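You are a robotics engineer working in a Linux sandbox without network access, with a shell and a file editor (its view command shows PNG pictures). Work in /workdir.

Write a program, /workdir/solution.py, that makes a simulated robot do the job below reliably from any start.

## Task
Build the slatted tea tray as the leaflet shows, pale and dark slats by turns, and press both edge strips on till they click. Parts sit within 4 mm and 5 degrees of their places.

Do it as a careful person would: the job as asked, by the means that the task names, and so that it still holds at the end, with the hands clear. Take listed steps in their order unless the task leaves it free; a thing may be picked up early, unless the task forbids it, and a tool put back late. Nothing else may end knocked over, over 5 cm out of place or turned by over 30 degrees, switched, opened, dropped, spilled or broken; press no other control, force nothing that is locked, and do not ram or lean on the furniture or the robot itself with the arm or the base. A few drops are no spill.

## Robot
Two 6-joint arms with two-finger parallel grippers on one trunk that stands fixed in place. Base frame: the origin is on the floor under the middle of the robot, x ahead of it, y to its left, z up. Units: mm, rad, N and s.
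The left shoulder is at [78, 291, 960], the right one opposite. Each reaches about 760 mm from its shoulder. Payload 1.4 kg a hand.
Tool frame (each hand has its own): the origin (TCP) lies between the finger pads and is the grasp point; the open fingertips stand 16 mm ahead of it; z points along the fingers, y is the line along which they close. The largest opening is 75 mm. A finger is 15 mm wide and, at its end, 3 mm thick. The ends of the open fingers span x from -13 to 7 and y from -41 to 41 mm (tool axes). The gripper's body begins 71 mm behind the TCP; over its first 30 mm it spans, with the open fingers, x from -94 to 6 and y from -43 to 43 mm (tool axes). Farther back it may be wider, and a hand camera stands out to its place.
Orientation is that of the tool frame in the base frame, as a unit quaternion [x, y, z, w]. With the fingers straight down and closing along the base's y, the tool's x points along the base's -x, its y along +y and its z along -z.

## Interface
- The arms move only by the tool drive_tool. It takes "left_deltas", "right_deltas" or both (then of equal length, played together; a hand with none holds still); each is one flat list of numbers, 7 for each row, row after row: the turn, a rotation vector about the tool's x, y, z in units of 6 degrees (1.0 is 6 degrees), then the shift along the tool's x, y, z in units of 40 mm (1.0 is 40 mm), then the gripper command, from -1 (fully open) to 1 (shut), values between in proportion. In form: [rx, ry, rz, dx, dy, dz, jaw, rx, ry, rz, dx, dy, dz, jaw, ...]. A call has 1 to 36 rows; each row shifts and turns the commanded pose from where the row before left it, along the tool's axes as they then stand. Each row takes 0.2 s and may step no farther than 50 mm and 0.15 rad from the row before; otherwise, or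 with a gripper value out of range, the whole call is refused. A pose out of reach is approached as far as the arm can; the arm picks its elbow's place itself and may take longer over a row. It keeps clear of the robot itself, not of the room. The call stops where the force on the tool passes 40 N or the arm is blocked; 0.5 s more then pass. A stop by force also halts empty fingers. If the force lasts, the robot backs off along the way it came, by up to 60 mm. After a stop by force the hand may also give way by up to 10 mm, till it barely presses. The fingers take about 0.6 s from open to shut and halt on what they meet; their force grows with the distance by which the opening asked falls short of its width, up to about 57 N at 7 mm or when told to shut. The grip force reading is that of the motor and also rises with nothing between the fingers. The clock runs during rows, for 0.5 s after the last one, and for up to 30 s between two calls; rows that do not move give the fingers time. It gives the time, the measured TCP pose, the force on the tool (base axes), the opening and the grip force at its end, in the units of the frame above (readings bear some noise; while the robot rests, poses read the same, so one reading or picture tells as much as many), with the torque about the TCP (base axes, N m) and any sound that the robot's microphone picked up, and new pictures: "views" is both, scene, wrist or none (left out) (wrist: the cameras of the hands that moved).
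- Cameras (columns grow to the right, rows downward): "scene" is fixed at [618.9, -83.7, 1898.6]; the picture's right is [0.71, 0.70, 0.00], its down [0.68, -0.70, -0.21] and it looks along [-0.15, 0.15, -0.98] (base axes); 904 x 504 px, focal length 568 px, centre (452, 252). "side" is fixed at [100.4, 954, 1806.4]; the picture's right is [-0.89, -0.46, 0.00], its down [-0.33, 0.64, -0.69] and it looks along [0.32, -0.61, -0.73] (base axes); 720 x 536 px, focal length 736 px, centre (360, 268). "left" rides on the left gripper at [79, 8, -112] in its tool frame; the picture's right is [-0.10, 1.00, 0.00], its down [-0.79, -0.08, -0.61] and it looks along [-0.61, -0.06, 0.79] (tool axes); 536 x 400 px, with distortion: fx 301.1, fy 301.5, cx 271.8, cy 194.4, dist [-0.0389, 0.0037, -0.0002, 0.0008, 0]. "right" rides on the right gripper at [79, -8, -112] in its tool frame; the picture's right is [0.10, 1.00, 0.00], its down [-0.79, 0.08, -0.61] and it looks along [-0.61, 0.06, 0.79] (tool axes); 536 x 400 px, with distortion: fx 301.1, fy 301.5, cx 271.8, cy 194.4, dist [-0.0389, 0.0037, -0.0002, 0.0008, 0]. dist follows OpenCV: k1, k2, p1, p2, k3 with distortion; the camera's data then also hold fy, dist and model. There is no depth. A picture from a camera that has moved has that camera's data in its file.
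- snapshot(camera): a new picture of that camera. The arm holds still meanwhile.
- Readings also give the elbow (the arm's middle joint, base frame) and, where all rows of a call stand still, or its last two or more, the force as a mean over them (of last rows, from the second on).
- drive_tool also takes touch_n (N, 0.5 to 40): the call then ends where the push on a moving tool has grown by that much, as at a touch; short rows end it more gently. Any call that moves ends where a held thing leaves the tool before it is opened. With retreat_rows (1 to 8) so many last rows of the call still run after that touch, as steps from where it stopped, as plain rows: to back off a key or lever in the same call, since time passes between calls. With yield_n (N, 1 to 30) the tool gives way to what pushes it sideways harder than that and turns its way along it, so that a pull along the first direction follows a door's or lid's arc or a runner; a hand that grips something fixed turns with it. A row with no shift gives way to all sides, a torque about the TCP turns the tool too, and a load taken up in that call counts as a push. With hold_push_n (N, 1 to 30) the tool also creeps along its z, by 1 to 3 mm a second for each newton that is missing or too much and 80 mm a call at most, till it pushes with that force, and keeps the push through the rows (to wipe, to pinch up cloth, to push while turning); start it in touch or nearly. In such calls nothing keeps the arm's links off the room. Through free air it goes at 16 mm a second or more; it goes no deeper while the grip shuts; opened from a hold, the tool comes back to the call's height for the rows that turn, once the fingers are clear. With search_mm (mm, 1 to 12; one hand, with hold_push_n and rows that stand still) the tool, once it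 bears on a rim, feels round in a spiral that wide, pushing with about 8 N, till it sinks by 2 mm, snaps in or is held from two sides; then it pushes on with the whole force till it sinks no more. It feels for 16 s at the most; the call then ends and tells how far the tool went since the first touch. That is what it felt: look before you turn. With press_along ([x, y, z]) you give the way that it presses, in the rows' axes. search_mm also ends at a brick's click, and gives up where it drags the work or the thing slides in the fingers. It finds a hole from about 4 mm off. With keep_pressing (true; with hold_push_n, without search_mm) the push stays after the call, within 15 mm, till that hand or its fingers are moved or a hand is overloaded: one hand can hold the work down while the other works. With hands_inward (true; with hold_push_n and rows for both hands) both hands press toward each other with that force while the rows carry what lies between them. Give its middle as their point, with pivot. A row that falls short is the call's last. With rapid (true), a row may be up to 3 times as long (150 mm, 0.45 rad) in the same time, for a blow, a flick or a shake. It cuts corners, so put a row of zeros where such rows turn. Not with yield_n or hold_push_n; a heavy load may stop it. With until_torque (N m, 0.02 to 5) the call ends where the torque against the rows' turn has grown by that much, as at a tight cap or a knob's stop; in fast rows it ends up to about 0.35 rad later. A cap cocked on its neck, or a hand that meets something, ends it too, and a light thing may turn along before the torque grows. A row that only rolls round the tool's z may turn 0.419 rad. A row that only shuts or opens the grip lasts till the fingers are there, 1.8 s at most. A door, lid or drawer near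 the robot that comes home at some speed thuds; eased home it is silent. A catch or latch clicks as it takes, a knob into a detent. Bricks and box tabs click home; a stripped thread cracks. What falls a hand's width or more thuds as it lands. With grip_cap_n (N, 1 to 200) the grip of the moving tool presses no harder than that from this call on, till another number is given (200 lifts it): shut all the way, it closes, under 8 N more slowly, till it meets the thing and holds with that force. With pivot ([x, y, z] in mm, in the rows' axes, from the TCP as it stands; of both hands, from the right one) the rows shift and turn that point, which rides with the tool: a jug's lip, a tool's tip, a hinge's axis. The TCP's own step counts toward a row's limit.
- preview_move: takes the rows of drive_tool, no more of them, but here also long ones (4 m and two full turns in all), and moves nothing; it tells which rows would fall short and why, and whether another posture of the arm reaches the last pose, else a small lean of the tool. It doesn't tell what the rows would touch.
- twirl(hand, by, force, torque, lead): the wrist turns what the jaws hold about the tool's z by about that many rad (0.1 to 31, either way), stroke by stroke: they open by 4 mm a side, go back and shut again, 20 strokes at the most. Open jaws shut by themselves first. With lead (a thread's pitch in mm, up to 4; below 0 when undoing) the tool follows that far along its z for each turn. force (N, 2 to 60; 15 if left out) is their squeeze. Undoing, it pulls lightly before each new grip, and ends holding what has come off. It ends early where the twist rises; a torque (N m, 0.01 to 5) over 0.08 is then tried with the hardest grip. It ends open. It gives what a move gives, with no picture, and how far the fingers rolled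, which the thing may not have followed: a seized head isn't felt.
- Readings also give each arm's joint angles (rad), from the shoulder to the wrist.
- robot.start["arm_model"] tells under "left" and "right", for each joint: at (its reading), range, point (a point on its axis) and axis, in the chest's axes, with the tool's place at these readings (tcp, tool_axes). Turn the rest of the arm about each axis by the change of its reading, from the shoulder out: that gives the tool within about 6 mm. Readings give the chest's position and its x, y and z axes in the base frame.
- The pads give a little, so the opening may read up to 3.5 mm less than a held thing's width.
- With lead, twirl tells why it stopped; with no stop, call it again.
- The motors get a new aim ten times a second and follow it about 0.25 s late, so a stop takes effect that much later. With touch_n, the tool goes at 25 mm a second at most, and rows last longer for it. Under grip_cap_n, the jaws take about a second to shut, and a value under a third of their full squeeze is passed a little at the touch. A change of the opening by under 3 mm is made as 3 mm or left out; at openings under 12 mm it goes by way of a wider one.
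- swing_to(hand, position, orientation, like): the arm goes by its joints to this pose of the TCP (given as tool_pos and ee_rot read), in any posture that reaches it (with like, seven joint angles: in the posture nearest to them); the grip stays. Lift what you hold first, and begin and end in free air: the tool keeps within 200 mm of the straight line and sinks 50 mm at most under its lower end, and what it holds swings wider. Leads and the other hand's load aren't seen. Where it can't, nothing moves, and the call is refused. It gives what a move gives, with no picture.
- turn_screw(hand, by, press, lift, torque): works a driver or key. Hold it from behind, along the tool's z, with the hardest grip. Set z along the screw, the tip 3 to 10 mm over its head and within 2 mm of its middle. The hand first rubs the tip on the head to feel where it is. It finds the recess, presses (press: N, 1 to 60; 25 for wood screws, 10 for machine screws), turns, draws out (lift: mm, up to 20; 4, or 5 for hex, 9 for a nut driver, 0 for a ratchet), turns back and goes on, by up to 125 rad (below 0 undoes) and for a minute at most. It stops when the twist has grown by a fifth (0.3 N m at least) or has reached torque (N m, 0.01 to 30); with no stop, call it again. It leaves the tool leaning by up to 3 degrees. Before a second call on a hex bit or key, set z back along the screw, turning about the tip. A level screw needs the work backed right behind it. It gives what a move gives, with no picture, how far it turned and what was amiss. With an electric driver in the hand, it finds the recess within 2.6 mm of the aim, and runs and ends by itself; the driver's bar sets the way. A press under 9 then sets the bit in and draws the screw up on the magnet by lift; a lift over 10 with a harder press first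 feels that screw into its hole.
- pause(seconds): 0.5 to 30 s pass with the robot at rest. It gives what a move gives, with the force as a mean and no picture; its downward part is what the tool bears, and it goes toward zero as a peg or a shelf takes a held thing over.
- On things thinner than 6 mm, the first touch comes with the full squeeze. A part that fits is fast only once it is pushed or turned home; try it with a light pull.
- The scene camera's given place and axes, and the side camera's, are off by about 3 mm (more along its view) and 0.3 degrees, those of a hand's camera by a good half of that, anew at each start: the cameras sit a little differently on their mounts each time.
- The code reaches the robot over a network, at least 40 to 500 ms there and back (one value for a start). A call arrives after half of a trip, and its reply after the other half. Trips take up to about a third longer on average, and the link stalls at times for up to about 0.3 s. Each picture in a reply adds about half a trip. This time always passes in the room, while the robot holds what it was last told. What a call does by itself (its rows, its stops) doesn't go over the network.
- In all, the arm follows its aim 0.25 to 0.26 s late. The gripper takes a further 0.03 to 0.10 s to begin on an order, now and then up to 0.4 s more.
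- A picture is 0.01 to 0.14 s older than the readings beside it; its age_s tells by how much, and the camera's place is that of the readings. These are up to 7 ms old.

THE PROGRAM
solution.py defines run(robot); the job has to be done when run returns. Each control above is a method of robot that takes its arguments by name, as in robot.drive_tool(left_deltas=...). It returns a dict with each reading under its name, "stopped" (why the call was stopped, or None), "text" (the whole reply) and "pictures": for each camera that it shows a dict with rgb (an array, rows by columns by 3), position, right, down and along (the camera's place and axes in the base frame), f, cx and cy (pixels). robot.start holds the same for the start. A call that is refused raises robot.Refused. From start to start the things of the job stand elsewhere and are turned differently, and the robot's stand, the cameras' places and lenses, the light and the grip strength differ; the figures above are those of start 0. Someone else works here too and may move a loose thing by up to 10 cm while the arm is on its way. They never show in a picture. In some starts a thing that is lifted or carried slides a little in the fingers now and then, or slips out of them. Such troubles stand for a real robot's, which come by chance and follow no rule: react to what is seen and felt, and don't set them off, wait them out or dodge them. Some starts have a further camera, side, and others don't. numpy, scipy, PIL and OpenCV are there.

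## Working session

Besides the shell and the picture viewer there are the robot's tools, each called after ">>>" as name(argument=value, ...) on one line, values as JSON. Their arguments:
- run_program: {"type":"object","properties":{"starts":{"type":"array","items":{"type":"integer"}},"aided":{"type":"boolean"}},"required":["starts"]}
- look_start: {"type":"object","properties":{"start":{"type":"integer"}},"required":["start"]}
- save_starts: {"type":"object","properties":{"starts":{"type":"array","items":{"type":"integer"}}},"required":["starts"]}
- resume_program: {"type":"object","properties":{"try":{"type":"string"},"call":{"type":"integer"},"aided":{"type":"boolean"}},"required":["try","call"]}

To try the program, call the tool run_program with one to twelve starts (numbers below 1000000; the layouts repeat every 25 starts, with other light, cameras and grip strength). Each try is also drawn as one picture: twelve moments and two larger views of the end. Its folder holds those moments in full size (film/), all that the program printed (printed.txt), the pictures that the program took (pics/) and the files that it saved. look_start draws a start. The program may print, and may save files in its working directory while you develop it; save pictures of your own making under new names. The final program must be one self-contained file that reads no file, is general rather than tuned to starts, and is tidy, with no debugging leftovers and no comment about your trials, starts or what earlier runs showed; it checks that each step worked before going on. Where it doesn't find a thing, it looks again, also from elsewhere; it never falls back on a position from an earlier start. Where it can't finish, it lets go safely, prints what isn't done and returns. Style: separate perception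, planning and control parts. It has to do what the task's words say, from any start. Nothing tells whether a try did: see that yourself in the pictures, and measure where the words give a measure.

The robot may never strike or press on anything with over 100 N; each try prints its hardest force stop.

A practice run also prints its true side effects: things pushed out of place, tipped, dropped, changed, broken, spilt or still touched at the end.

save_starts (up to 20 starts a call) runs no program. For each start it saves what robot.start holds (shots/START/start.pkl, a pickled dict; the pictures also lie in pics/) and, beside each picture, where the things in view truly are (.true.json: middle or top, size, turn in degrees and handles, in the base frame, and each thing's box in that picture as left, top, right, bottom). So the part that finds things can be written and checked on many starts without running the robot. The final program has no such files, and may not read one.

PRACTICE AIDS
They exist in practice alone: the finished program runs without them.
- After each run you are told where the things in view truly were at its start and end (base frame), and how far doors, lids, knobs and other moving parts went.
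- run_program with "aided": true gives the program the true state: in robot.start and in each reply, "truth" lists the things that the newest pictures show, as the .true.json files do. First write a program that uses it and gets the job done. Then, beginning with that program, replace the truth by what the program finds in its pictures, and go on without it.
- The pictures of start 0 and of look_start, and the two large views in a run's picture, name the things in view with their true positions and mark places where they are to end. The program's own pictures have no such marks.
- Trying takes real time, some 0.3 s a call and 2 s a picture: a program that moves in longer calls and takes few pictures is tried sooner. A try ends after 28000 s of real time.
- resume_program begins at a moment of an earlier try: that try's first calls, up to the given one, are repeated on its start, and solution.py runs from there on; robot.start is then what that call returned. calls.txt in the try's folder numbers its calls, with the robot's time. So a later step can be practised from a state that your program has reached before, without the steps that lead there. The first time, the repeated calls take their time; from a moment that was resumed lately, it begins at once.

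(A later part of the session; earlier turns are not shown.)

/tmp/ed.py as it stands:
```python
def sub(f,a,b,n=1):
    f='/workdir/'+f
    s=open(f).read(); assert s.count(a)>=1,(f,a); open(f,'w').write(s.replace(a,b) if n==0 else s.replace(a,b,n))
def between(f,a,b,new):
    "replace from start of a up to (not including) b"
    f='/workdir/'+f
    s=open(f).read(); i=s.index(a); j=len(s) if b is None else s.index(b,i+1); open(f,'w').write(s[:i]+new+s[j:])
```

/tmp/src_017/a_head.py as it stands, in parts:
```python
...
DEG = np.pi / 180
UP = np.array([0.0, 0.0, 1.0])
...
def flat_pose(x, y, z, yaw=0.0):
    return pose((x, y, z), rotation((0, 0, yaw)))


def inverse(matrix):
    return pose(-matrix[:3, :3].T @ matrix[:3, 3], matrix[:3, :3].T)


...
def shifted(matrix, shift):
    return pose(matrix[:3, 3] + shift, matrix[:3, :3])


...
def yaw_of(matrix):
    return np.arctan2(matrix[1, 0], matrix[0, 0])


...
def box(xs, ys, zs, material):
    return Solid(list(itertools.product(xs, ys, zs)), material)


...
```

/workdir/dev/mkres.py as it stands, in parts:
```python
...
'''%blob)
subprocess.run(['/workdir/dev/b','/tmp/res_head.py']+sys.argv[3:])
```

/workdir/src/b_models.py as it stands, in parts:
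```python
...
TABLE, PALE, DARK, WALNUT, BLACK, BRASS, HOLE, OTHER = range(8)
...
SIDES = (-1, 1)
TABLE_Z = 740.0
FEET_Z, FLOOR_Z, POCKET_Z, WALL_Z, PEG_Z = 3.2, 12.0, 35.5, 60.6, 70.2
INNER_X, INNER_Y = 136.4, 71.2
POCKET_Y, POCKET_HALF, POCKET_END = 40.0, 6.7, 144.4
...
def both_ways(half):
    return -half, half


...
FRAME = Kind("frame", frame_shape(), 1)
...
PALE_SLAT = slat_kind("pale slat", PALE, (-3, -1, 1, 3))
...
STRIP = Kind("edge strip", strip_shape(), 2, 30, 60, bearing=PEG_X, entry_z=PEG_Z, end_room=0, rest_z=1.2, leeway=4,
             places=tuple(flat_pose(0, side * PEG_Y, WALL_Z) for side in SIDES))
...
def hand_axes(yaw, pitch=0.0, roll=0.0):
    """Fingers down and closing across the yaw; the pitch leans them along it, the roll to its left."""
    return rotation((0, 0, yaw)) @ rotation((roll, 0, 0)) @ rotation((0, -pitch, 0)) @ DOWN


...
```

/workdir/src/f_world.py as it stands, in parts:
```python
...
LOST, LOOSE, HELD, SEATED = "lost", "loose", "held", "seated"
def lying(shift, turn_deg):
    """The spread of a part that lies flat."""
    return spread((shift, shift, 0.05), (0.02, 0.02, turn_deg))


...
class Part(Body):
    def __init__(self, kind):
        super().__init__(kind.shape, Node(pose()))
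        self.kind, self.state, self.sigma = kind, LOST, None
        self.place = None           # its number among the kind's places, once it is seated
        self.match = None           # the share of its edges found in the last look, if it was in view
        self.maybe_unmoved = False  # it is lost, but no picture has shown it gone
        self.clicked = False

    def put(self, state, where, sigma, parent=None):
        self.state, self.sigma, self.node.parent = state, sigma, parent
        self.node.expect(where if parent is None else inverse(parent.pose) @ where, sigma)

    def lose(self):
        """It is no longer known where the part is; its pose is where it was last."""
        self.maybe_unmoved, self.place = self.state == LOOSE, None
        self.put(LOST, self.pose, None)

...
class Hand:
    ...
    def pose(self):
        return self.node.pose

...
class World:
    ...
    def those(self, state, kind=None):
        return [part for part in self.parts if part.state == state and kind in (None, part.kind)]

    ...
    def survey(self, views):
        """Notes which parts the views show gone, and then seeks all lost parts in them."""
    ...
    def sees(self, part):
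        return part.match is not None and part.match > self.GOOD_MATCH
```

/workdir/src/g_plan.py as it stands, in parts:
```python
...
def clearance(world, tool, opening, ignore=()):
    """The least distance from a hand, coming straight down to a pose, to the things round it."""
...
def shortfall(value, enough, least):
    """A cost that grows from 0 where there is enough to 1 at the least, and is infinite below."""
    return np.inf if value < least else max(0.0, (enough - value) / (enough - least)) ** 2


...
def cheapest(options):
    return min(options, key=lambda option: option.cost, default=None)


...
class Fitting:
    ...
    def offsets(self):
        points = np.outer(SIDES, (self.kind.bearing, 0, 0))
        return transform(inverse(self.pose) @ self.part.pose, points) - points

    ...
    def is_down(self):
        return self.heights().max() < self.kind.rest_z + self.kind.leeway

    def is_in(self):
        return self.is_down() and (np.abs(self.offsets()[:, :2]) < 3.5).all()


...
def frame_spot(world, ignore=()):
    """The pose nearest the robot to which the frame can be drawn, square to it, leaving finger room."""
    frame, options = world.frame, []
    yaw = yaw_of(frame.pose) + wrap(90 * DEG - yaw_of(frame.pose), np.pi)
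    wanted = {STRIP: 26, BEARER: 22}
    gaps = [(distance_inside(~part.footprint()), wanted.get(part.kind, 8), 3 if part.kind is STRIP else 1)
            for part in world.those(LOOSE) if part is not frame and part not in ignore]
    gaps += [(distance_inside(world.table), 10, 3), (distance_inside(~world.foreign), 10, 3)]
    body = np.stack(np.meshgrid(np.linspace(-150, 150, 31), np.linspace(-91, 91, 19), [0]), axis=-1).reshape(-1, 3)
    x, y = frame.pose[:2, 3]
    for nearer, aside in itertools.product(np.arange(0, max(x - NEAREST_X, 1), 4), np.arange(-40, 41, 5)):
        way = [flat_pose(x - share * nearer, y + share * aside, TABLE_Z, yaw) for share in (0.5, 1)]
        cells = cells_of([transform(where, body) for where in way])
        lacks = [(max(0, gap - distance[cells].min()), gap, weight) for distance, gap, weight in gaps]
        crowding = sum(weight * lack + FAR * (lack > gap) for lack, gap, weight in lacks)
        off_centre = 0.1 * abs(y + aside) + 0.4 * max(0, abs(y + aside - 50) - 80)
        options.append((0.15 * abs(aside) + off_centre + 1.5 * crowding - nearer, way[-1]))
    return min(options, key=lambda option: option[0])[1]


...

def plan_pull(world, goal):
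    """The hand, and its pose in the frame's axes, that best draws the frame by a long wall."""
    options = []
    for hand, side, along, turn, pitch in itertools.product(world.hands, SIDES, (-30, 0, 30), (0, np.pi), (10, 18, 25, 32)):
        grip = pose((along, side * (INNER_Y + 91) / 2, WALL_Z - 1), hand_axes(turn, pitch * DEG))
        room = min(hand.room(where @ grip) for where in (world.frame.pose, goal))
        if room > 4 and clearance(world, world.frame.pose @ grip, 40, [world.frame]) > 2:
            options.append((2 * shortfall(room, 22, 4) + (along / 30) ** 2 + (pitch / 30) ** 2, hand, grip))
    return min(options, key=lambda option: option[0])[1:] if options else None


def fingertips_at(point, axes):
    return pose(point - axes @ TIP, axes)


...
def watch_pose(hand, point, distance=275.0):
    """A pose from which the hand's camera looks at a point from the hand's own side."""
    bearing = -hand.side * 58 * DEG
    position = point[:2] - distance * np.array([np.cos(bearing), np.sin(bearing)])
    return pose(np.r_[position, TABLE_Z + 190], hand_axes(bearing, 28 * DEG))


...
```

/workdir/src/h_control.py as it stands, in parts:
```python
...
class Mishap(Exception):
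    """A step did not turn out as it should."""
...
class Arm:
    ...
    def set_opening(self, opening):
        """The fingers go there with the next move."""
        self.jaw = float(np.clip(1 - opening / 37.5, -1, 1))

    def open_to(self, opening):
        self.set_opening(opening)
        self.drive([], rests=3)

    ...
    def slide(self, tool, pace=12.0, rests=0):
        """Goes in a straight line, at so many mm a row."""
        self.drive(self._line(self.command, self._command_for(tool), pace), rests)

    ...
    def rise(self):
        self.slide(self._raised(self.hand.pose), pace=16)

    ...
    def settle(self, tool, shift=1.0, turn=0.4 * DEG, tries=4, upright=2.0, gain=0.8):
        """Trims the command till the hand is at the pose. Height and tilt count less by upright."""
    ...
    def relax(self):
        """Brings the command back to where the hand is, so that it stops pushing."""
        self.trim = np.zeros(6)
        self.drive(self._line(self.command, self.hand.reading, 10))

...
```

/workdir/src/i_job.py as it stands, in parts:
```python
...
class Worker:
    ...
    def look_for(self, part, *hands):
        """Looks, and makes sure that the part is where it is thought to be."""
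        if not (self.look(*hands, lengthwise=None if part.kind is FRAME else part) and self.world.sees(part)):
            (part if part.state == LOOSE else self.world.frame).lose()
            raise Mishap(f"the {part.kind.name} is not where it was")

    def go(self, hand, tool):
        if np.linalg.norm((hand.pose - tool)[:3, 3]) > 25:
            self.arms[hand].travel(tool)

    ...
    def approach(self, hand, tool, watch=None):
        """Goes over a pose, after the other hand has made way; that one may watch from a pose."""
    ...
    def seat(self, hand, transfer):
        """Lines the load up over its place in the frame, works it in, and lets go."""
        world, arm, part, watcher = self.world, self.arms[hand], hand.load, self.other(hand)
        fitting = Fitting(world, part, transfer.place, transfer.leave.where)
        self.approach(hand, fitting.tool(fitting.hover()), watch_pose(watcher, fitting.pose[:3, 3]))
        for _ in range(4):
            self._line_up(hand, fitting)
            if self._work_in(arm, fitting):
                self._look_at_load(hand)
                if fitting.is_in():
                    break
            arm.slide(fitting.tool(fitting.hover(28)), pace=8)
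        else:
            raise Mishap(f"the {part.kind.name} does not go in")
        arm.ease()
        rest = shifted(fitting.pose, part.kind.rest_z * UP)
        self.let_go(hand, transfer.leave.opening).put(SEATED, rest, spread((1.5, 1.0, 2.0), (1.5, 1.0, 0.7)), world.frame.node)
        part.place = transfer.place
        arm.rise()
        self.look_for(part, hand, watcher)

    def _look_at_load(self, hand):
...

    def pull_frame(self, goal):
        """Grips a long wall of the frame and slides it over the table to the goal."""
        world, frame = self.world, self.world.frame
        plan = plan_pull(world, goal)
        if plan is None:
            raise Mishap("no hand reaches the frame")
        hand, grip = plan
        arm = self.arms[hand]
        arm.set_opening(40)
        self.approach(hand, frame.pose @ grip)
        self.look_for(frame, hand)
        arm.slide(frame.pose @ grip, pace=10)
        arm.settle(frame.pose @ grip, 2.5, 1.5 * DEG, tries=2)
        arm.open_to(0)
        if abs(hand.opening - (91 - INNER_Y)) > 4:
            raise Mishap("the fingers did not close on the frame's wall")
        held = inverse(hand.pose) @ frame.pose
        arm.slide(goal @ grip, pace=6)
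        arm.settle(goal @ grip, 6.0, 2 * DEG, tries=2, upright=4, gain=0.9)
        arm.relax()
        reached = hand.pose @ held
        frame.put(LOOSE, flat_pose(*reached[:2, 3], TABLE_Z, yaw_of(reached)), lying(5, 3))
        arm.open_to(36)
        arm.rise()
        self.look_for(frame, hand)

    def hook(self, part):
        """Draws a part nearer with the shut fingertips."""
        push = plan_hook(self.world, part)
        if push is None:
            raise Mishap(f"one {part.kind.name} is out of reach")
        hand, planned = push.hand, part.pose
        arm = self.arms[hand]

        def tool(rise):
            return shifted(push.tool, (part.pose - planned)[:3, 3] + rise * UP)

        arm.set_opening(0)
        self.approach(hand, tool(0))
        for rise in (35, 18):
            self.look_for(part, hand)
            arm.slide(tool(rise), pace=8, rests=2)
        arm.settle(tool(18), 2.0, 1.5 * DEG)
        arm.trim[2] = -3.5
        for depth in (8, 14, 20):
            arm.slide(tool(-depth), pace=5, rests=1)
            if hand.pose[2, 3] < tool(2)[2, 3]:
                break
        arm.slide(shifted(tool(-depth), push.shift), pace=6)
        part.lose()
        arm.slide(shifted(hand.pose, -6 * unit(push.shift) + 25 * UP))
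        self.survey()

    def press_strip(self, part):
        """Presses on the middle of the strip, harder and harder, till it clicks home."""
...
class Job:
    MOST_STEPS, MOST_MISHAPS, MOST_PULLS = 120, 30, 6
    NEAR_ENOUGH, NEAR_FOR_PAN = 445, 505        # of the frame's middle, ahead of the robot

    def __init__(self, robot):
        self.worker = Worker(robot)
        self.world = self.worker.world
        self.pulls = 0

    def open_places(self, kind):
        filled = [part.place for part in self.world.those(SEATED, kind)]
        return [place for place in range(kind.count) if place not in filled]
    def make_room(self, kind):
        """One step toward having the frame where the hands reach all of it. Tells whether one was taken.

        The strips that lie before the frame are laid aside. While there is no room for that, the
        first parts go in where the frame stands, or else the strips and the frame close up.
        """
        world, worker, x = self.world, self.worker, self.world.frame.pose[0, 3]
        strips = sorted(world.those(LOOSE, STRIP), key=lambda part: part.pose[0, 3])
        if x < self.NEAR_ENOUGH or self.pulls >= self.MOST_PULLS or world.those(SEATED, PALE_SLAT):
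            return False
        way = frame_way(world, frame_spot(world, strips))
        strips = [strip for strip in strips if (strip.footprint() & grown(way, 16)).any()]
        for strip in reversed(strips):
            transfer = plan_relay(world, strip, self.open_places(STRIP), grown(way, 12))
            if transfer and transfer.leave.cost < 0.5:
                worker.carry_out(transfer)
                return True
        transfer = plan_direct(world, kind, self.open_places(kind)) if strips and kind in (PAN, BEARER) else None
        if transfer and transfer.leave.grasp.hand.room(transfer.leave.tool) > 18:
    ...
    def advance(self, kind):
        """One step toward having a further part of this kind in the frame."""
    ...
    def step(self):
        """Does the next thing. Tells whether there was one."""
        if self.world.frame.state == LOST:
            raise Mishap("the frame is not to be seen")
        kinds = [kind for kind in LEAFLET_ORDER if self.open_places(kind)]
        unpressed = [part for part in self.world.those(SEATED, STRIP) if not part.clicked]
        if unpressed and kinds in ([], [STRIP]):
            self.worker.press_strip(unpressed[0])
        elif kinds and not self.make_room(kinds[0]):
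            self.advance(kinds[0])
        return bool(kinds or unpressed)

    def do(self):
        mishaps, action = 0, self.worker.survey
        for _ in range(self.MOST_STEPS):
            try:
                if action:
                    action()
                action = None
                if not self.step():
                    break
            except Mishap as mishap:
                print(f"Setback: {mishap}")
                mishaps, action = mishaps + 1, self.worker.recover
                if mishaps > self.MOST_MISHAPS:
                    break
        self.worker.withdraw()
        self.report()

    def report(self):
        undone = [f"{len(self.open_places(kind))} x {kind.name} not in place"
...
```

```bash
cd /workdir && cat src/h_control.py src/b_models.py; cat dev/trace.py | head -80
```

```text
# ======================================================================================
# Control: moving one arm
# ======================================================================================

class Mishap(Exception):
    """A step did not turn out as it should."""


def eased(count):
    """Shares of a way, for a move that starts and ends gently."""
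    shares = np.arange(1, count + 1) / count
    return shares * shares * (3 - 2 * shares)


def miss_between(actual, wanted):
    """The shift and the turn, in base axes, from one pose to another."""
    return np.r_[wanted[:3, 3] - actual[:3, 3], rotation_vector(wanted[:3, :3] @ actual[:3, :3].T)]


def nudged(matrix, miss):
    return pose(matrix[:3, 3] + miss[:3], rotation(miss[3:]) @ matrix[:3, :3])


class Arm:
    """Moves a hand to true poses. The trim makes up for what friction and load keep it short by."""

    def __init__(self, robot, hand):
        self.robot, self.hand = robot, hand
        self.command, self.trim, self.jaw = hand.reading, np.zeros(6), -1.0
        self.force, self.heard, self.overstretched = np.zeros(3), "", False

    def drive(self, commands, rests=0):
        """Sends the commanded pose through these, and then rests so many rows."""
        rows = []
        for command in commands:
            step = step_between(self.command, command)
            count = int(max(np.linalg.norm(step[:3]) / 46, np.linalg.norm(step[3:]) / 0.14)) + 1
            for _ in range(count):
                step = step_between(self.command, command) / count
                rows.append([*step[3:] / (6 * DEG), *step[:3] / 40, self.jaw])
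                self.command, count = self.command @ step_pose(step), count - 1
        rows += [[0] * 6 + [self.jaw]] * rests
        self.heard = ""
        for first in range(0, len(rows), 36):
            deltas = [float(number) for row in rows[first:first + 36] for number in row]
            self._call(self.robot.drive_tool, **{self.hand.name + "_deltas": deltas}, views="none")
            if self.overstretched:
                raise Mishap(f"the {self.hand.name} elbow has passed through straight")

    def _call(self, control, **arguments):
        """Uses a control of the robot, takes in its readings, and raises a mishap if anything is amiss."""
        hand = self.hand
        try:
            reply = control(**arguments)
        except self.robot.Refused as refusal:
            self.command = hand.reading
            raise Mishap(f"{hand.name} arm: {refusal}") from refusal
        hand.note(hand.reading_in(reply))
        self.overstretched = reply[hand.name + "_joint angles"][3] < hand.kinematics.straight_elbow - 2 * DEG
        hand.opening, self.force = reply[hand.name + "_opening"], np.array(reply[hand.name + "_wrist_force"])
        self.heard += str(reply.get("heard") or "")
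        trouble = reply["stopped"] or ("out of reach" if "out of reach" in reply["text"] else None)
        if trouble:
            self.command, self.trim = hand.reading, np.zeros(6)
        if hand.load and ("left the tool" in reply["text"] or hand.opening < hand.load.kind.grip_width - 5):
            trouble = f"the {hand.load.kind.name} slipped out"
            hand.drop_load()
        if trouble:
            raise Mishap(f"{hand.name} arm: {trouble}")

    def set_opening(self, opening):
        """The fingers go there with the next move."""
        self.jaw = float(np.clip(1 - opening / 37.5, -1, 1))

    def open_to(self, opening):
        self.set_opening(opening)
        self.drive([], rests=3)

    def _reachable(self, command, room=2.5):
        command = self.hand.kinematics.within_reach(command, room)
        if command is None:
            raise Mishap(f"the {self.hand.name} arm cannot reach")
        return command

    def _command_for(self, tool):
        return self._reachable(nudged(self.hand.calibration.reading_for(tool), self.trim))

    def _line(self, start, end, pace):
        step = step_between(start, end)
        count = int(np.ceil(max(np.linalg.norm(step[:3]) / pace, np.linalg.norm(step[3:]) / 0.06, 1)))
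        return [self._reachable(blend(start, end, share)) for share in eased(count + (count > 1))]

    def slide(self, tool, pace=12.0, rests=0):
        """Goes in a straight line, at so many mm a row."""
        self.drive(self._line(self.command, self._command_for(tool), pace), rests)

    def _raised(self, tool):
        """The pose, lifted if need be till the hand and its load clear all that is on the table."""
        points = hand_points(0)
        if self.hand.load:
            points = np.vstack([points, transform(self.hand.load.node.local, self.hand.load.shape.bounds.corners)])
        return shifted(tool, max(0, CLEAR_Z - transform(tool, points)[:, 2].min()) * UP)

    def rise(self):
        self.slide(self._raised(self.hand.pose), pace=16)

    def travel(self, tool):
        """Rises, and swings over to a pose, or to over it if it lies low."""
        kinematics, calibration = self.hand.kinematics, self.hand.calibration
        commands = []
        if self._raised(self.hand.pose)[2, 3] > self.hand.pose[2, 3] + 4:
            commands = self._line(self.command, self._command_for(self._raised(self.hand.pose)), 16)
        self.trim = np.zeros(6)
        goal = self._reachable(calibration.reading_for(self._raised(tool)), 7)
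        start, end = kinematics.polar(commands[-1] if commands else self.command), kinematics.polar(goal)
        way = np.abs(end - start)
        count = int(max(np.linalg.norm(way[:3] * (500, 1, 1)) / 28, np.linalg.norm(way[3:]) / 0.085)) + 3
        commands += [self._reachable(kinematics.from_polar(*(start + share * (end - start))), 7)
                     for share in eased(count)]
        self.drive(commands, rests=1)
        miss = miss_between(self.hand.reading, self.command)
        if np.linalg.norm(miss[:3]) > 11 or np.linalg.norm(miss[3:]) > 2 * DEG:
            self.command = self.hand.reading

    def settle(self, tool, shift=1.0, turn=0.4 * DEG, tries=4, upright=2.0, gain=0.8):
        """Trims the command till the hand is at the pose. Height and tilt count less by upright."""
        for attempt in range(tries + 1):
            miss = miss_between(self.hand.pose, tool)
            weighed = miss / (1, 1, upright, upright, upright, 1)
            if np.linalg.norm(weighed[:3]) < shift and np.linalg.norm(weighed[3:]) < turn:
                return True
            if attempt < tries:
                self.drive(self._line(self.command, self._reachable(nudged(self.command, gain * miss)), 10))
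                self.trim = miss_between(self.hand.calibration.reading_for(tool), self.command)
        return False

    @property
    def lag(self):
        """How far the hand stands over its command."""
        return self.hand.reading[2, 3] - self.command[2, 3]

    def steer(self, tool):
        """Trims toward a pose that lies no higher than the hand, without ever drawing the command up."""
        miss = 0.7 * miss_between(self.hand.pose, tool)
        miss[2] = min(miss[2] * 1.2, 0)
        self.drive(self._line(self.command, self._reachable(nudged(self.command, miss)), 5))
        self.trim = miss_between(self.hand.reading, self.command)
        self.trim[2] = np.clip(self.trim[2], -4.5, -2)

    def follow(self, tools):
        """Goes through these poses, one a row."""
        self.drive([self._command_for(tool) for tool in tools])

    def ease(self):
        """Takes the push off a hand that has been lowered onto something."""
        self.drive([shifted(self.command, max(0, self.lag - 4) * UP)])

    def relax(self):
        """Brings the command back to where the hand is, so that it stops pushing."""
        self.trim = np.zeros(6)
        self.drive(self._line(self.command, self.hand.reading, 10))

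    def _swing(self, goal):
        self._call(self.robot.swing_to, hand=self.hand.name, position=goal[:3, 3].tolist(),
                   orientation=Rotation.from_matrix(goal[:3, :3]).as_quat().tolist())
        self.command = self.hand.reading

    def bend_elbow(self):
        """An overstretched elbow has to come back when the hand rises with its wrist bent to the stop."""
        kinematics = self.hand.kinematics
        self._swing(self._reachable(shifted(self.hand.reading, 120 * UP), 30))
        if self.overstretched:
            self._swing(kinematics.from_polar(kinematics.polar(self.hand.reading)[0], 400, 960, 0))

    def picture(self):
        """A picture of the hand's camera, once the arm is still."""
        hand = self.hand
        for _ in range(4):
            picture = self.robot.snapshot(camera=hand.name)["pictures"][hand.name]
            reading = camera_pose(picture) @ inverse(hand.mount)
            moved = np.linalg.norm((reading - hand.reading)[:3, 3])
            hand.note(reading)
            if moved < 1.0:
                break
        return picture


# ======================================================================================
# Models of the kit. A part's origin is the middle of its underside, x runs along it.
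# ======================================================================================

TABLE, PALE, DARK, WALNUT, BLACK, BRASS, HOLE, OTHER = range(8)
COLOURS = np.array([(215, 207, 185), (222, 178, 108), (140, 85, 58), (112, 74, 62), (52, 52, 57),
                    (165, 122, 35), (35, 22, 16), (58, 58, 58)], float)
SIDES = (-1, 1)

TABLE_Z = 740.0
FEET_Z, FLOOR_Z, POCKET_Z, WALL_Z, PEG_Z = 3.2, 12.0, 35.5, 60.6, 70.2
INNER_X, INNER_Y = 136.4, 71.2
POCKET_Y, POCKET_HALF, POCKET_END = 40.0, 6.7, 144.4
PEG_X, PEG_Y = 120.0, 76.0
NOTCH_PITCH, NOTCH_HALF, NOTCH_Z = 37.0, 12.6, 12.8


def both_ways(half):
    return -half, half


def frame_shape():
    solids = [box(both_ways(150), both_ways(91), (FEET_Z, FLOOR_Z), WALNUT)]
    inner, outer = POCKET_Y - POCKET_HALF, POCKET_Y + POCKET_HALF
    for side in SIDES:
        solids += [box(both_ways(150), (side * INNER_Y, side * 91), (FLOOR_Z, WALL_Z), WALNUT),
                   box((side * INNER_X, side * 150), both_ways(INNER_Y), (FLOOR_Z, POCKET_Z), WALNUT),
                   box((side * POCKET_END, side * 150), both_ways(INNER_Y), (POCKET_Z, WALL_Z), WALNUT)]
        solids += [box((side * INNER_X, side * POCKET_END), span, (POCKET_Z, WALL_Z), WALNUT)
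                   for span in ((-INNER_Y, -outer), both_ways(inner), (outer, INNER_Y))]
        for end in SIDES:
            rings = [ring(end * PEG_X, side * PEG_Y, z, radius, 8)
                     for z, radius in ((WALL_Z, 3.0), (WALL_Z + 6.5, 3.0), (PEG_Z, 1.5))]
            solids.append(Solid(np.vstack(rings), BRASS))
    return Shape(solids, 4.0)


def pan_shape():
    """A black tub with a rib for a handle. Only its outer edges show."""
    corners = [(end * (134 - inset - a), side * (69 - inset - b), z) for end in SIDES for side in SIDES
               for inset, z in ((5, 0), (-0.2, 21.5)) for a, b in ((0, 7), (2, 2), (7, 0))]
    return Shape([Solid(corners, BLACK)], 4.0)


def bearer_shape():
    solids = [box(both_ways(143), both_ways(6), (0, NOTCH_Z), PALE)]
    for tooth in range(-4, 4):
        start, end = tooth * NOTCH_PITCH + NOTCH_HALF, (tooth + 1) * NOTCH_PITCH - NOTCH_HALF
        foot = (start if tooth > -4 else -143, end if tooth < 3 else 143)
        top = (start + 1.8 if tooth > -4 else -143, end - 1.8 if tooth < 3 else 143)
        solids.append(Solid([(x, side * 6, z) for side in SIDES
                             for span, z in ((foot, NOTCH_Z), (foot, 18), (top, 20.3)) for x in span], PALE))
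    return Shape(solids, 3.0)


def slat_shape(material):
    return Shape([box(both_ways(69.5), both_ways(12), (0, 12), material)], 3.0)


def strip_shape():
    holes = [Solid(np.vstack([ring(end * PEG_X, 0, z, 3.8, 10) for z in (-0.05, 12.05)]), HOLE) for end in SIDES]
    return Shape([box(both_ways(150), both_ways(15), (0, 12), WALNUT)] + holes, 4.0)


@dataclass(eq=False)
class Kind:
    """One sort of part: its shape, how it is held and where it goes in the frame."""

    name: str
    shape: Shape
    count: int
    grip_width: float = 0.0
    grip_range: float = 0.0     # how far from the middle it may be held
    tips_z: float = 0.5         # of the fingertips over its underside
    most_pitch: float = 30 * DEG
    bearing: float = 0.0        # from its middle to the two points that have to find their way in
    entry_z: float = WALL_Z     # of its underside in the frame, where these may catch
    end_room: float = 2.4       # how far it may be shifted lengthwise to let one end in first
    rest_z: float = 0.0         # over its place, where it lies when let go
    leeway: float = 3.7         # how much higher it may seem, and still be in
    places: tuple = ()

    @property
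    def size(self):
        return self.shape.high - self.shape.low

    @property
    def material(self):
        return self.shape.solids[0].material


def slat_kind(name, material, notches):
    places = tuple(flat_pose(notch * NOTCH_PITCH, 0, POCKET_Z + NOTCH_Z, 90 * DEG) for notch in notches)
    return Kind(name, slat_shape(material), len(places), 24, 20, bearing=69.5, places=places)


FRAME = Kind("frame", frame_shape(), 1)
PAN = Kind("drip pan", pan_shape(), 1, 10, 24, tips_z=3, most_pitch=35 * DEG, bearing=134, entry_z=WALL_Z - 19.5,
           leeway=14, places=(flat_pose(0, 0, FLOOR_Z),))
BEARER = Kind("bearer", bearer_shape(), 2, 12, 56, bearing=143, end_room=2.0, leeway=7,
              places=tuple(flat_pose(0, side * POCKET_Y, POCKET_Z) for side in SIDES))
PALE_SLAT = slat_kind("pale slat", PALE, (-3, -1, 1, 3))
DARK_SLAT = slat_kind("dark slat", DARK, (-2, 0, 2))
STRIP = Kind("edge strip", strip_shape(), 2, 30, 60, bearing=PEG_X, entry_z=PEG_Z, end_room=0, rest_z=1.2, leeway=4,
             places=tuple(flat_pose(0, side * PEG_Y, WALL_Z) for side in SIDES))
KINDS = (FRAME, PAN, STRIP, BEARER, PALE_SLAT, DARK_SLAT)
LEAFLET_ORDER = (PAN, BEARER, PALE_SLAT, DARK_SLAT, STRIP)


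# ======================================================================================
# Models of the hand, in the tool frame
# ======================================================================================

TIP = np.array([0.0, 0.0, 16.0])
FINGER_SECTIONS = ((16, -8, 7, 3), (-15, -26, 7, 7.5), (-55, -54, 7, 23), (-72, -66, 7, 23))


def finger_shape(side, margin):
    """A finger whose pad lies in the plane y = 0. A section is its z, back, front and thickness."""
    rims = [[(x, side * y, z + margin) for x in (back - margin, front + margin) for y in (-margin, thick + margin)]
            for z, back, front, thick in FINGER_SECTIONS]
    return Shape([Solid(lower + upper, OTHER) for lower, upper in zip(rims, rims[1:])])


FINGERS = {side: finger_shape(side, 1.2) for side in SIDES}
PALM = Shape([box((-95, 8), both_ways(44), (-105, -62), OTHER), box((-78, -10), both_ways(34), (-200, -105), OTHER)])
CAMERA_MOUNT = Shape([box((62, 108), both_ways(24), (-146, -103), OTHER),
                      box((-10, 80), both_ways(14), (-160, -128), OTHER)])


BODY_POINTS = np.array([*itertools.product(np.linspace(-94, 8, 6), np.linspace(-43, 43, 5), (-71, -101)),
                        *((x, y, z) for x, z in ((68, -120), (90, -104), (108, -127)) for y in (-20, 0, 20))])


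@functools.lru_cache(None)
def hand_points(opening):
    """Points all over the hand's surface, to test its clearance."""
    rims = np.array([[(x, side * (opening / 2 + y), z) for side in SIDES for x in np.linspace(back, front, 4)
                      for y in (0, thick)] for z, back, front, thick in FINGER_SECTIONS])
    return np.vstack([np.linspace(lower, upper, 5).reshape(-1, 3) for lower, upper in zip(rims, rims[1:])]
                     + [BODY_POINTS])


DOWN = np.diag([-1.0, 1.0, -1.0])


def hand_axes(yaw, pitch=0.0, roll=0.0):
    """Fingers down and closing across the yaw; the pitch leans them along it, the roll to its left."""
    return rotation((0, 0, yaw)) @ rotation((roll, 0, 0)) @ rotation((0, -pitch, 0)) @ DOWN


def hand_angles(axes):
    yaw, roll, back = Rotation.from_matrix(axes @ DOWN).as_euler("ZXY")
    return yaw, -back, roll
import pickle, time, traceback, os
np.set_printoptions(precision=1, suppress=True, linewidth=220)
_T={'t':0,'n':0,'calls':0,'depth':0,'w':None,'looks':[]}
_L=open('trace.txt','w') if __name__!='__main__' and 'Rec' not in globals() and os.environ.get('OFFLINE') is None else None
def _p(*a): print('%6.1f #%d'%(_T['t'],_T['calls']),' '*_T['depth'],*a,file=_L,flush=True)
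def _d(P): return '(%.1f %.1f %.1f|%.1f)'%(*P[:3,3],yaw_of(P)/DEG)
def _s(x):
    if isinstance(x,Part): return x.kind.name+_d(x.pose)
    if isinstance(x,(Hand,Kind)): return x.name
    if isinstance(x,Transfer): return '%s %s off%.0f p%.0f open%.0f ->%s pl%s c%.1f/%.1f'%(_s(x.part),x.take.grasp.hand.name,x.take.grasp.offset,x.take.grasp.pitch/DEG,x.take.opening,_d(x.leave.where),x.place,x.take.cost,x.leave.cost)
    if isinstance(x,Push): return 'push %s %s %s by %s c%.1f'%(x.hand.name,x.tool[:3,3],np.array(hand_angles(x.tool[:3,:3]))/DEG,x.shift,x.cost)
    if isinstance(x,np.ndarray) and x.shape==(4,4): return _d(x)
    if isinstance(x,float): return '%.1f'%x
    return str(x) if isinstance(x,(int,bool,np.bool_,str)) else ''
def _trace(cls,name,after=None):
    f=getattr(cls,name)
    def g(self,*a,**k):
        if not after: _p(name,*[_s(x) for x in a])
        _T['depth']+=1
        try: r=f(self,*a,**k)
        except Mishap as e:
            if not hasattr(e,'told'): e.told=1; _p('MISHAP',e)
            raise
        finally: _T['depth']-=1
        if after: after(self,r,*a,**k)
        return r
    setattr(cls,name,g)
for n in ('survey','look_round','carry_out','pull_frame','hook','press_strip','_work_in','recover','put_down'): _trace(Worker,n)
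def _after_drive(self,r,*a,**k):
    h=self.hand; e=miss_between(self.command,h.reading); line=''
    w=_T['w']
    if h.load and _T.get('local') is not None: line=str(_T['local'].offsets().ravel())
    snd=['HEARD '+self.heard] if self.heard else []
    _p('.',h.name[0],h.pose[:3,3],'e',e[:3],e[3:]/DEG,'F',self.force,'o%.1f'%h.opening,line,*snd,*(['room%.0f/%.0f'%(h.kinematics.solve(self.command)[1],h.kinematics.solve(h.reading)[1]),'q',np.array(_T['reply'][h.name+'_joint angles'])/DEG] if h.kinematics.solve(h.reading)[1]<7 else []))
_trace(Arm,'drive',_after_drive)
_fi=Fitting.__init__
def _finit(self,*a): _fi(self,*a); _T['local']=_T['fit']=self
Fitting.__init__=_finit
_trace(Arm,'follow')
_trace(Hand,'_move_tool',lambda self,r,s:_p('tool',self.name,s))
_fs=World._follow_slide
def _follow(self,part,views):
    g=part.node.mean; t=time.time(); _fs(self,part,views)
    if part.node.mean is not g:
        s=step_between(g,part.node.mean); _p('SLID',s[:3],s[3:]/DEG,'%.1fs'%(time.time()-t))
World._follow_slide=_follow
_lg=Worker.let_go
def _let(self,*a): _T['local']=None; _T['last']=a[0].load; return _lg(self,*a)
Worker.let_go=_let
_acc=World._accept
def _accept(self,views,outlines):
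    ch={h.name[0]:step_between(h.node.mean,h.node.local) for h in views}
    im=overlay(views,outlines)
    mv={p:step_between(p.node.mean,p.node.local) for p in self.known()}
    r=_acc(self,views,outlines); _T['n']+=1
    cv2.imwrite('look%03d.jpg'%_T['n'],im)
    line=' '.join('%s%s%s'%(k,v[:3],v[3:]/DEG) for k,v in ch.items())
    ms=' '.join('%s%d'%(p.kind.name[:2],p.match*100)+('*' if np.linalg.norm(mv[p][:3])>1.5 else '') for p in self.known() if p.match is not None and (p.match<0.75 or p.state==HELD or p.kind is FRAME or np.linalg.norm(mv[p][:3])>1.5))
    for p in self.those(SEATED):
        if p.match is not None and p is _T.get('last'): line+=' seat%s'%_T['fit'].offsets().ravel()
    for h in views:
        if h.load:
            line+=' grip%s%s'%(mv[h.load][:3],mv[h.load][3:]/DEG)
            if _T.get('local') is not None: line+=' off'+str(_T['local'].offsets().ravel())
    lw=_T.get('lw')
    if lw: line+=' M%s'%('-' if lw.match is None else '%d'%(lw.match*100))
    _p('LOOK',_T['n'],'ok' if r else 'FAILED',line,ms)
    return r
World._accept=_accept
_tk=Worker.take
def _take(self,*a): _T['last']=_T['local']=None; return _tk(self,*a)
Worker.take=_take
_lk=World.look
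def _look(self,pictures,lengthwise=None):
    _T['lw']=lengthwise
    _T['looks'].append((dump_world(self),{h.name:dict(p,rgb=int(p['rgb'].sum())) for h,p in pictures.items()},self.parts.index(lengthwise) if lengthwise else None))
    return _lk(self,pictures,lengthwise)
World.look=_look
_trace(World,'seek',lambda self,r,v:_p('SURVEY',*[_s(p) if p.state==LOOSE else p.state for p in self.parts]))
_ph=plan_hook
```

```bash
cd /workdir && cat > /tmp/e1.py <<'EOF'
import sys; sys.path.insert(0,'/workdir/dev')
from ed import *
sub('src/g_plan.py','''return self.is_down() and (np.abs(self.offsets()[:, :2]) < 3.5).all()''',
 '''return self.is_down() and (np.abs(self.offsets()[:, :2]) < (7, 3.5)).all()''')
between('src/g_plan.py','def plan_pull(world, goal):','def fingertips_at(','''@dataclass
class Pull:
    """A grip, given in the frame's axes, on one of its walls."""

    hand: Hand
    grip: np.ndarray
    wall: float
    opening: float
    cost: float


def plan_pull(world, goal):
    """The grip that best draws the frame: on a long wall, or on the farther end where slats are in the way."""
    frame, options = world.frame, []
    holds = [(flat_pose(along, side * (INNER_Y + HALF_WIDTH) / 2, WALL_Z - 1), HALF_WIDTH - INNER_Y, 10,
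              (along / 30) ** 2) for side in SIDES for along in (-30, 0, 30)]
    holds += [(flat_pose(end * (INNER_X + HALF_LENGTH) / 2, 0, WALL_Z + 2, 90 * DEG), HALF_LENGTH - INNER_X, 4,
               10 - 20 * end * frame.pose[0, 0]) for end in SIDES]
    for (hold, wall, gap, cost), hand, turn, pitch in itertools.product(holds, world.hands, (0, np.pi), (10, 18, 25, 32)):
        grip, opening = hold @ pose(axes=hand_axes(turn, pitch * DEG)), wall + 2 * gap
        room = min(hand.room(where @ grip) for where in (frame.pose, goal))
        if room > 4 and clearance(world, frame.pose @ grip, opening, [frame]) > 2:
            options.append(Pull(hand, grip, wall, opening, cost + 2 * shortfall(room, 22, 4) + (pitch / 30) ** 2))
    return cheapest(options)


''')
sub('src/g_plan.py','''    body = np.stack(np.meshgrid(np.linspace(-150, 150, 31), np.linspace(-91, 91, 19), [0]), axis=-1).reshape(-1, 3)
''','''    body = np.array([*itertools.product(np.linspace(-1, 1, 31), np.linspace(-1, 1, 19), [0])]) * FRAME.size / 2
''')
sub('src/b_models.py','INNER_X, INNER_Y = 136.4, 71.2','HALF_LENGTH, HALF_WIDTH, INNER_X, INNER_Y = 150.0, 91.0, 136.4, 71.2')
between('src/b_models.py','    solids = [box(both_ways(150), both_ways(91), (FEET_Z','        solids += [box((side * INNER_X, side * POCKET_END)','''    solids = [box(both_ways(HALF_LENGTH), both_ways(HALF_WIDTH), (FEET_Z, FLOOR_Z), WALNUT)]
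    inner, outer = POCKET_Y - POCKET_HALF, POCKET_Y + POCKET_HALF
    for side in SIDES:
        solids += [box(both_ways(HALF_LENGTH), (side * INNER_Y, side * HALF_WIDTH), (FLOOR_Z, WALL_Z), WALNUT),
                   box((side * INNER_X, side * HALF_LENGTH), both_ways(INNER_Y), (FLOOR_Z, POCKET_Z), WALNUT),
                   box((side * POCKET_END, side * HALF_LENGTH), both_ways(INNER_Y), (POCKET_Z, WALL_Z), WALNUT)]
''')
sub('src/b_models.py','box(both_ways(150), both_ways(15), (0, 12), WALNUT)','box(both_ways(HALF_LENGTH), both_ways(15), (0, 12), WALNUT)')

between('src/i_job.py','    def pull_frame(self, goal):','    def hook(self, part):','''    def pull_frame(self, goal):
        """Grips a wall of the frame and slides it over the table to the goal."""
        frame, pull = self.world.frame, plan_pull(self.world, goal)
        if pull is None:
            raise Mishap("no hand reaches the frame")
        hand, arm = pull.hand, self.arms[pull.hand]
        arm.set_opening(pull.opening)
        self.approach(hand, frame.pose @ pull.grip)
        self.look_for(frame, hand)
        arm.slide(shifted(frame.pose @ pull.grip, 22 * UP), pace=10)
        arm.settle(shifted(frame.pose @ pull.grip, 22 * UP), 2.0, 1.5 * DEG, tries=2)
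        arm.slide(frame.pose @ pull.grip, pace=8)
        arm.settle(frame.pose @ pull.grip, 2.5, 1.5 * DEG, tries=2)
        arm.open_to(0)
        if abs(hand.opening - pull.wall) > 4:
            raise Mishap("the fingers did not close on the frame's wall")
        held = inverse(hand.pose) @ frame.pose
        arm.slide(goal @ pull.grip, pace=6)
        arm.settle(goal @ pull.grip, 6.0, 2 * DEG, tries=2, upright=4, gain=0.9)
        arm.relax()
        reached = hand.pose @ held
        frame.put(LOOSE, flat_pose(*reached[:2, 3], TABLE_Z, yaw_of(reached)), lying(5, 3))
        arm.open_to(min(pull.opening, pull.wall + 16))
        arm.rise()
        self.look_for(frame, hand)

''')
sub('src/i_job.py','''        part.place = transfer.place
        arm.rise()
        self.look_for(part, hand, watcher)
''','''        part.place, part.confirmed = transfer.place, False
        arm.rise()
        self.look_for(part, hand, watcher)
        part.confirmed = True

    def inspect(self, part):
        """Looks from both sides at a part that was let go in its place. If it is not there, seeks it on the table."""
        for hand in self.world.hands:
            self.arms[hand].set_opening(75)
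            self.go(hand, watch_pose(hand, part.pose[:3, 3]))
        self.look_for(self.world.frame, *self.world.hands)
        part.confirmed = self.world.sees(part)
        if not part.confirmed:
            part.lose()
            self.survey()
        if part.state == LOST:
            raise Impasse(f"one {part.kind.name} does not lie right in the frame")
''')
sub('src/h_control.py','''def eased(count):''','''class Impasse(Exception):
    """The job cannot go on."""


def eased(count):''')
sub('src/f_world.py','''        self.clicked = False
''','''        self.confirmed = False      # it was seen in its place after it was let go
        self.clicked = False
''')
sub('src/i_job.py','''    NEAR_ENOUGH, NEAR_FOR_PAN = 445, 505        # of the frame's middle, ahead of the robot
''','''    NEAR_ENOUGH, NEAR_FOR_STRIP, NEAR_FOR_PAN = 445, 480, 505       # of the frame's middle, ahead of the robot
''')
sub('src/i_job.py','''        if x < self.NEAR_ENOUGH or self.pulls >= self.MOST_PULLS or world.those(SEATED, PALE_SLAT):
            return False
''','''        near_enough = self.NEAR_FOR_STRIP if world.those(SEATED, PALE_SLAT) else self.NEAR_ENOUGH
        if x < near_enough or self.pulls >= self.MOST_PULLS:
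            return False
''')
between('src/i_job.py','''        unpressed = [part for part in self.world.those(SEATED, STRIP) if not part.clicked]
        if unpressed and''','    def do(self):','''        unconfirmed = [part for part in self.world.those(SEATED) if not part.confirmed]
        unpressed = [part for part in self.world.those(SEATED, STRIP) if not part.clicked]
        if unconfirmed:
            self.worker.inspect(unconfirmed[0])
        elif unpressed and kinds in ([], [STRIP]):
            self.worker.press_strip(unpressed[0])
        elif kinds and not self.make_room(kinds[0]):
            self.advance(kinds[0])
        return bool(kinds or unconfirmed or unpressed)

''')
sub('src/i_job.py','''                if mishaps > self.MOST_MISHAPS:
                    break
''','''                if mishaps > self.MOST_MISHAPS:
                    break
            except Impasse as impasse:
                print(f"Stopping: {impasse}")
                break
''')
EOF
python3 /tmp/e1.py && cat dev/state.py dev/mkres.py && sed -n 80,140p dev/trace.py && ls runs 2>/dev/null | tail; ls
```

```text
def dump_world(w):
    nodes=[None,w.frame.node]+[h.node for h in w.hands]
    return dict(parts=[(p.state,p.node.local,p.sigma,nodes.index(p.node.parent),p.place) for p in w.parts],clicked=[p.clicked for p in w.parts],
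      hands=[(h.calibration.faults.copy(),h.calibration.covariance.copy(),h.calibration.play,h.calibration.reading,h.opening,w.parts.index(h.load) if h.load else None,h.camera.local) for h in w.hands],
      cams={k:(n.local,n.mean,n.covariance) for k,n in w.cameras.items()},
      masks=[None if m is None else np.packbits(m) for m in (w.table,w.foreign,w.ground)])
def load_world(w,d):
    nodes=[None,w.frame.node]+[h.node for h in w.hands]
    for p,(st,loc,sg,par,pl) in zip(w.parts,d['parts']):
        p.state,p.sigma,p.node.parent,p.place=st,sg,nodes[par],pl; p.node.expect(loc,sg)
    for h,(f,c,pl,r,o,l,cam) in zip(w.hands,d['hands']):
        k=h.calibration; k.faults,k.covariance,k.play,k.reading=f.copy(),c.copy(),pl,r; h.opening=o; h.load=None if l is None else w.parts[l]
        h.node.local=k.true_pose(r); h.camera.local=cam
    for p,c in zip(w.parts,d.get('clicked',[])): p.clicked=c
    for k,(l,m,c) in d['cams'].items(): w.cameras[k].local=l
    w.table,w.foreign,w.ground=[None if m is None else np.unpackbits(m)[:GRID.shape[0]*GRID.shape[1]].reshape(GRID.shape[:2])>0 for m in d['masks']]
def overlay(views,outlines,scale=1.5):
    ims=[]
    for v in views.values():
        im=np.clip(v.image,0,255).astype(np.uint8)[...,::-1].copy(); im=cv2.resize(im,None,fx=scale,fy=scale)
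        for o in outlines:
            if o.view is v:
                for q,w,e in zip(o.geometry()[1],o.weights,o.misses()):
                    cv2.circle(im,tuple(int(c) for c in ((q+0.5)*scale-0.5)*16),14,(0,255,0) if w>0 and abs(e)<0.6 else (255,255,0) if w>0 and abs(e)<1.2 else (0,0,255),-1,cv2.LINE_AA,4)
        ims.append(im)
    return np.hstack(ims)
# mkres.py run look|end extra.py : builds a solution that resumes with the recorded state
import sys,glob,pickle,base64,zlib,subprocess
d=glob.glob('/workdir/runs/%s*'%sys.argv[1])[0]
start,looks,end=pickle.load(open(d+'/looks.pkl','rb'))
st=end if sys.argv[2]=='end' else looks[int(sys.argv[2])-1][0]
start=dict(start); start['pictures']={k:dict(p,rgb=None) for k,p in start['pictures'].items()}
blob=base64.b64encode(zlib.compress(pickle.dumps((start,st)))).decode()
open('/tmp/res_head.py','w').write('''
import base64,zlib
def resumed(robot):
    start,st=pickle.loads(zlib.decompress(base64.b64decode("%s")))
    now=robot.start; robot=_Robot(robot); robot.start=start
    job=Job(robot); load_world(job.world,st)
    now=robot.pause(seconds=0.5)
    for h,a in job.worker.arms.items():
        h.note(h.reading_in(now)); a.command=h.reading; h.opening=now[h.name+'_opening']; a.set_opening(0 if h.load else h.opening)
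    return job
def run(robot):
    job=resumed(robot)
    try: go(job)
    except Exception as e: _p(traceback.format_exc()); print('EXC',repr(e))
    pickle.dump((job.worker.robot.start,_T['looks'],dump_world(job.world)),open('looks.pkl','wb'))
'''%blob)
subprocess.run(['/workdir/dev/b','/tmp/res_head.py']+sys.argv[3:])
_ph=plan_hook
def plan_hook(*a):
    r=_ph(*a); _p(_s(r)); return r
class _Robot:
    def __init__(s,r): s.r=r; s.start=r.start; s.Refused=r.Refused
    def __getattr__(s,n):
        def g(**k):
            r=getattr(s.r,n)(**k); _T['calls']+=1; _T['t']=r.get('t',_T['t']); _T['reply']=r if 't' in r and 'left_opening' in r else _T.get('reply'); return r
        return g
_wi=Worker.__init__
def _init(self,robot): _wi(self,robot); _T['w']=self
Worker.__init__=_init
Job.MOST_MISHAPS=6
_run=run
def run(robot):
    t=time.time()
    try: _run(_Robot(robot))
    except Exception as e: _p(traceback.format_exc()); print('EXC',repr(e))
    w=_T['w'].world
    pickle.dump((robot.start,_T['looks'],dump_world(w)),open('looks.pkl','wb'))
    print('END cpu %.0f wall %.0f'%(time.process_time(),time.time()-t),[p.state for p in w.parts].count(SEATED),'seated',sum(p.clicked for p in w.parts),'clicked')
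019_start47
020_start42
021_start42
022_start42
023_start42
024_start42
025_start42
026_start42
027_start42
028_start42
a.png
b.png
dev
look001.jpg
look002.jpg
look003.jpg
look004.jpg
look005.jpg
look006.jpg
look007.jpg
look008.jpg
look009.jpg
look010.jpg
look011.jpg
look012.jpg
look013.jpg
look014.jpg
look015.jpg
look016.jpg
look017.jpg
look018.jpg
look019.jpg
look020.jpg
look021.jpg
look022.jpg
look023.jpg
look024.jpg
look025.jpg
look026.jpg
look027.jpg
look028.jpg
look029.jpg
look030.jpg
look031.jpg
look032.jpg
look033.jpg
look034.jpg
look035.jpg
look036.jpg
look037.jpg
look038.jpg
look039.jpg
look040.jpg
look041.jpg
look042.jpg
look043.jpg
look044.jpg
look045.jpg
look046.jpg
look047.jpg
look048.jpg
look049.jpg
look050.jpg
look051.jpg
look052.jpg
look053.jpg
look054.jpg
look055.jpg
look056.jpg
look057.jpg
look058.jpg
look059.jpg
look060.jpg
look061.jpg
look062.jpg
look063.jpg
look064.jpg
look065.jpg
look066.jpg
look067.jpg
look068.jpg
look069.jpg
look070.jpg
look071.jpg
look072.jpg
look073.jpg
look074.jpg
look075.jpg
look076.jpg
look077.jpg
look078.jpg
look079.jpg
look080.jpg
look081.jpg
look082.jpg
look083.jpg
look084.jpg
look085.jpg
look086.jpg
look087.jpg
look088.jpg
look089.jpg
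look090.jpg
look091.jpg
look092.jpg
look093.jpg
look094.jpg
look095.jpg
look096.jpg
look097.jpg
look098.jpg
look099.jpg
look100.jpg
look101.jpg
look102.jpg
look103.jpg
look104.jpg
look105.jpg
look106.jpg
look107.jpg
look108.jpg
look109.jpg
look110.jpg
look111.jpg
look112.jpg
look113.jpg
look114.jpg
look115.jpg
look116.jpg
look117.jpg
look118.jpg
look119.jpg
look120.jpg
look121.jpg
look122.jpg
look123.jpg
look124.jpg
look125.jpg
look126.jpg
look127.jpg
look128.jpg
look129.jpg
look130.jpg
look131.jpg
look132.jpg
look133.jpg
look134.jpg
look135.jpg
look136.jpg
look137.jpg
look138.jpg
look139.jpg
look140.jpg
look141.jpg
look142.jpg
look143.jpg
look144.jpg
look145.jpg
look146.jpg
look147.jpg
look148.jpg
look149.jpg
look150.jpg
look151.jpg
look152.jpg
look153.jpg
look154.jpg
look155.jpg
look156.jpg
look157.jpg
look158.jpg
look159.jpg
look160.jpg
look161.jpg
look162.jpg
look163.jpg
look164.jpg
look165.jpg
look166.jpg
look167.jpg
look168.jpg
look169.jpg
look170.jpg
look171.jpg
look172.jpg
look173.jpg
look174.jpg
look175.jpg
look176.jpg
look177.jpg
look178.jpg
look179.jpg
look180.jpg
look181.jpg
look182.jpg
look183.jpg
look184.jpg
look185.jpg
look186.jpg
m0.png
m1.png
m2.png
pics
runs
shots
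solution.py
src
src_old
start0
truth_all.txt
```

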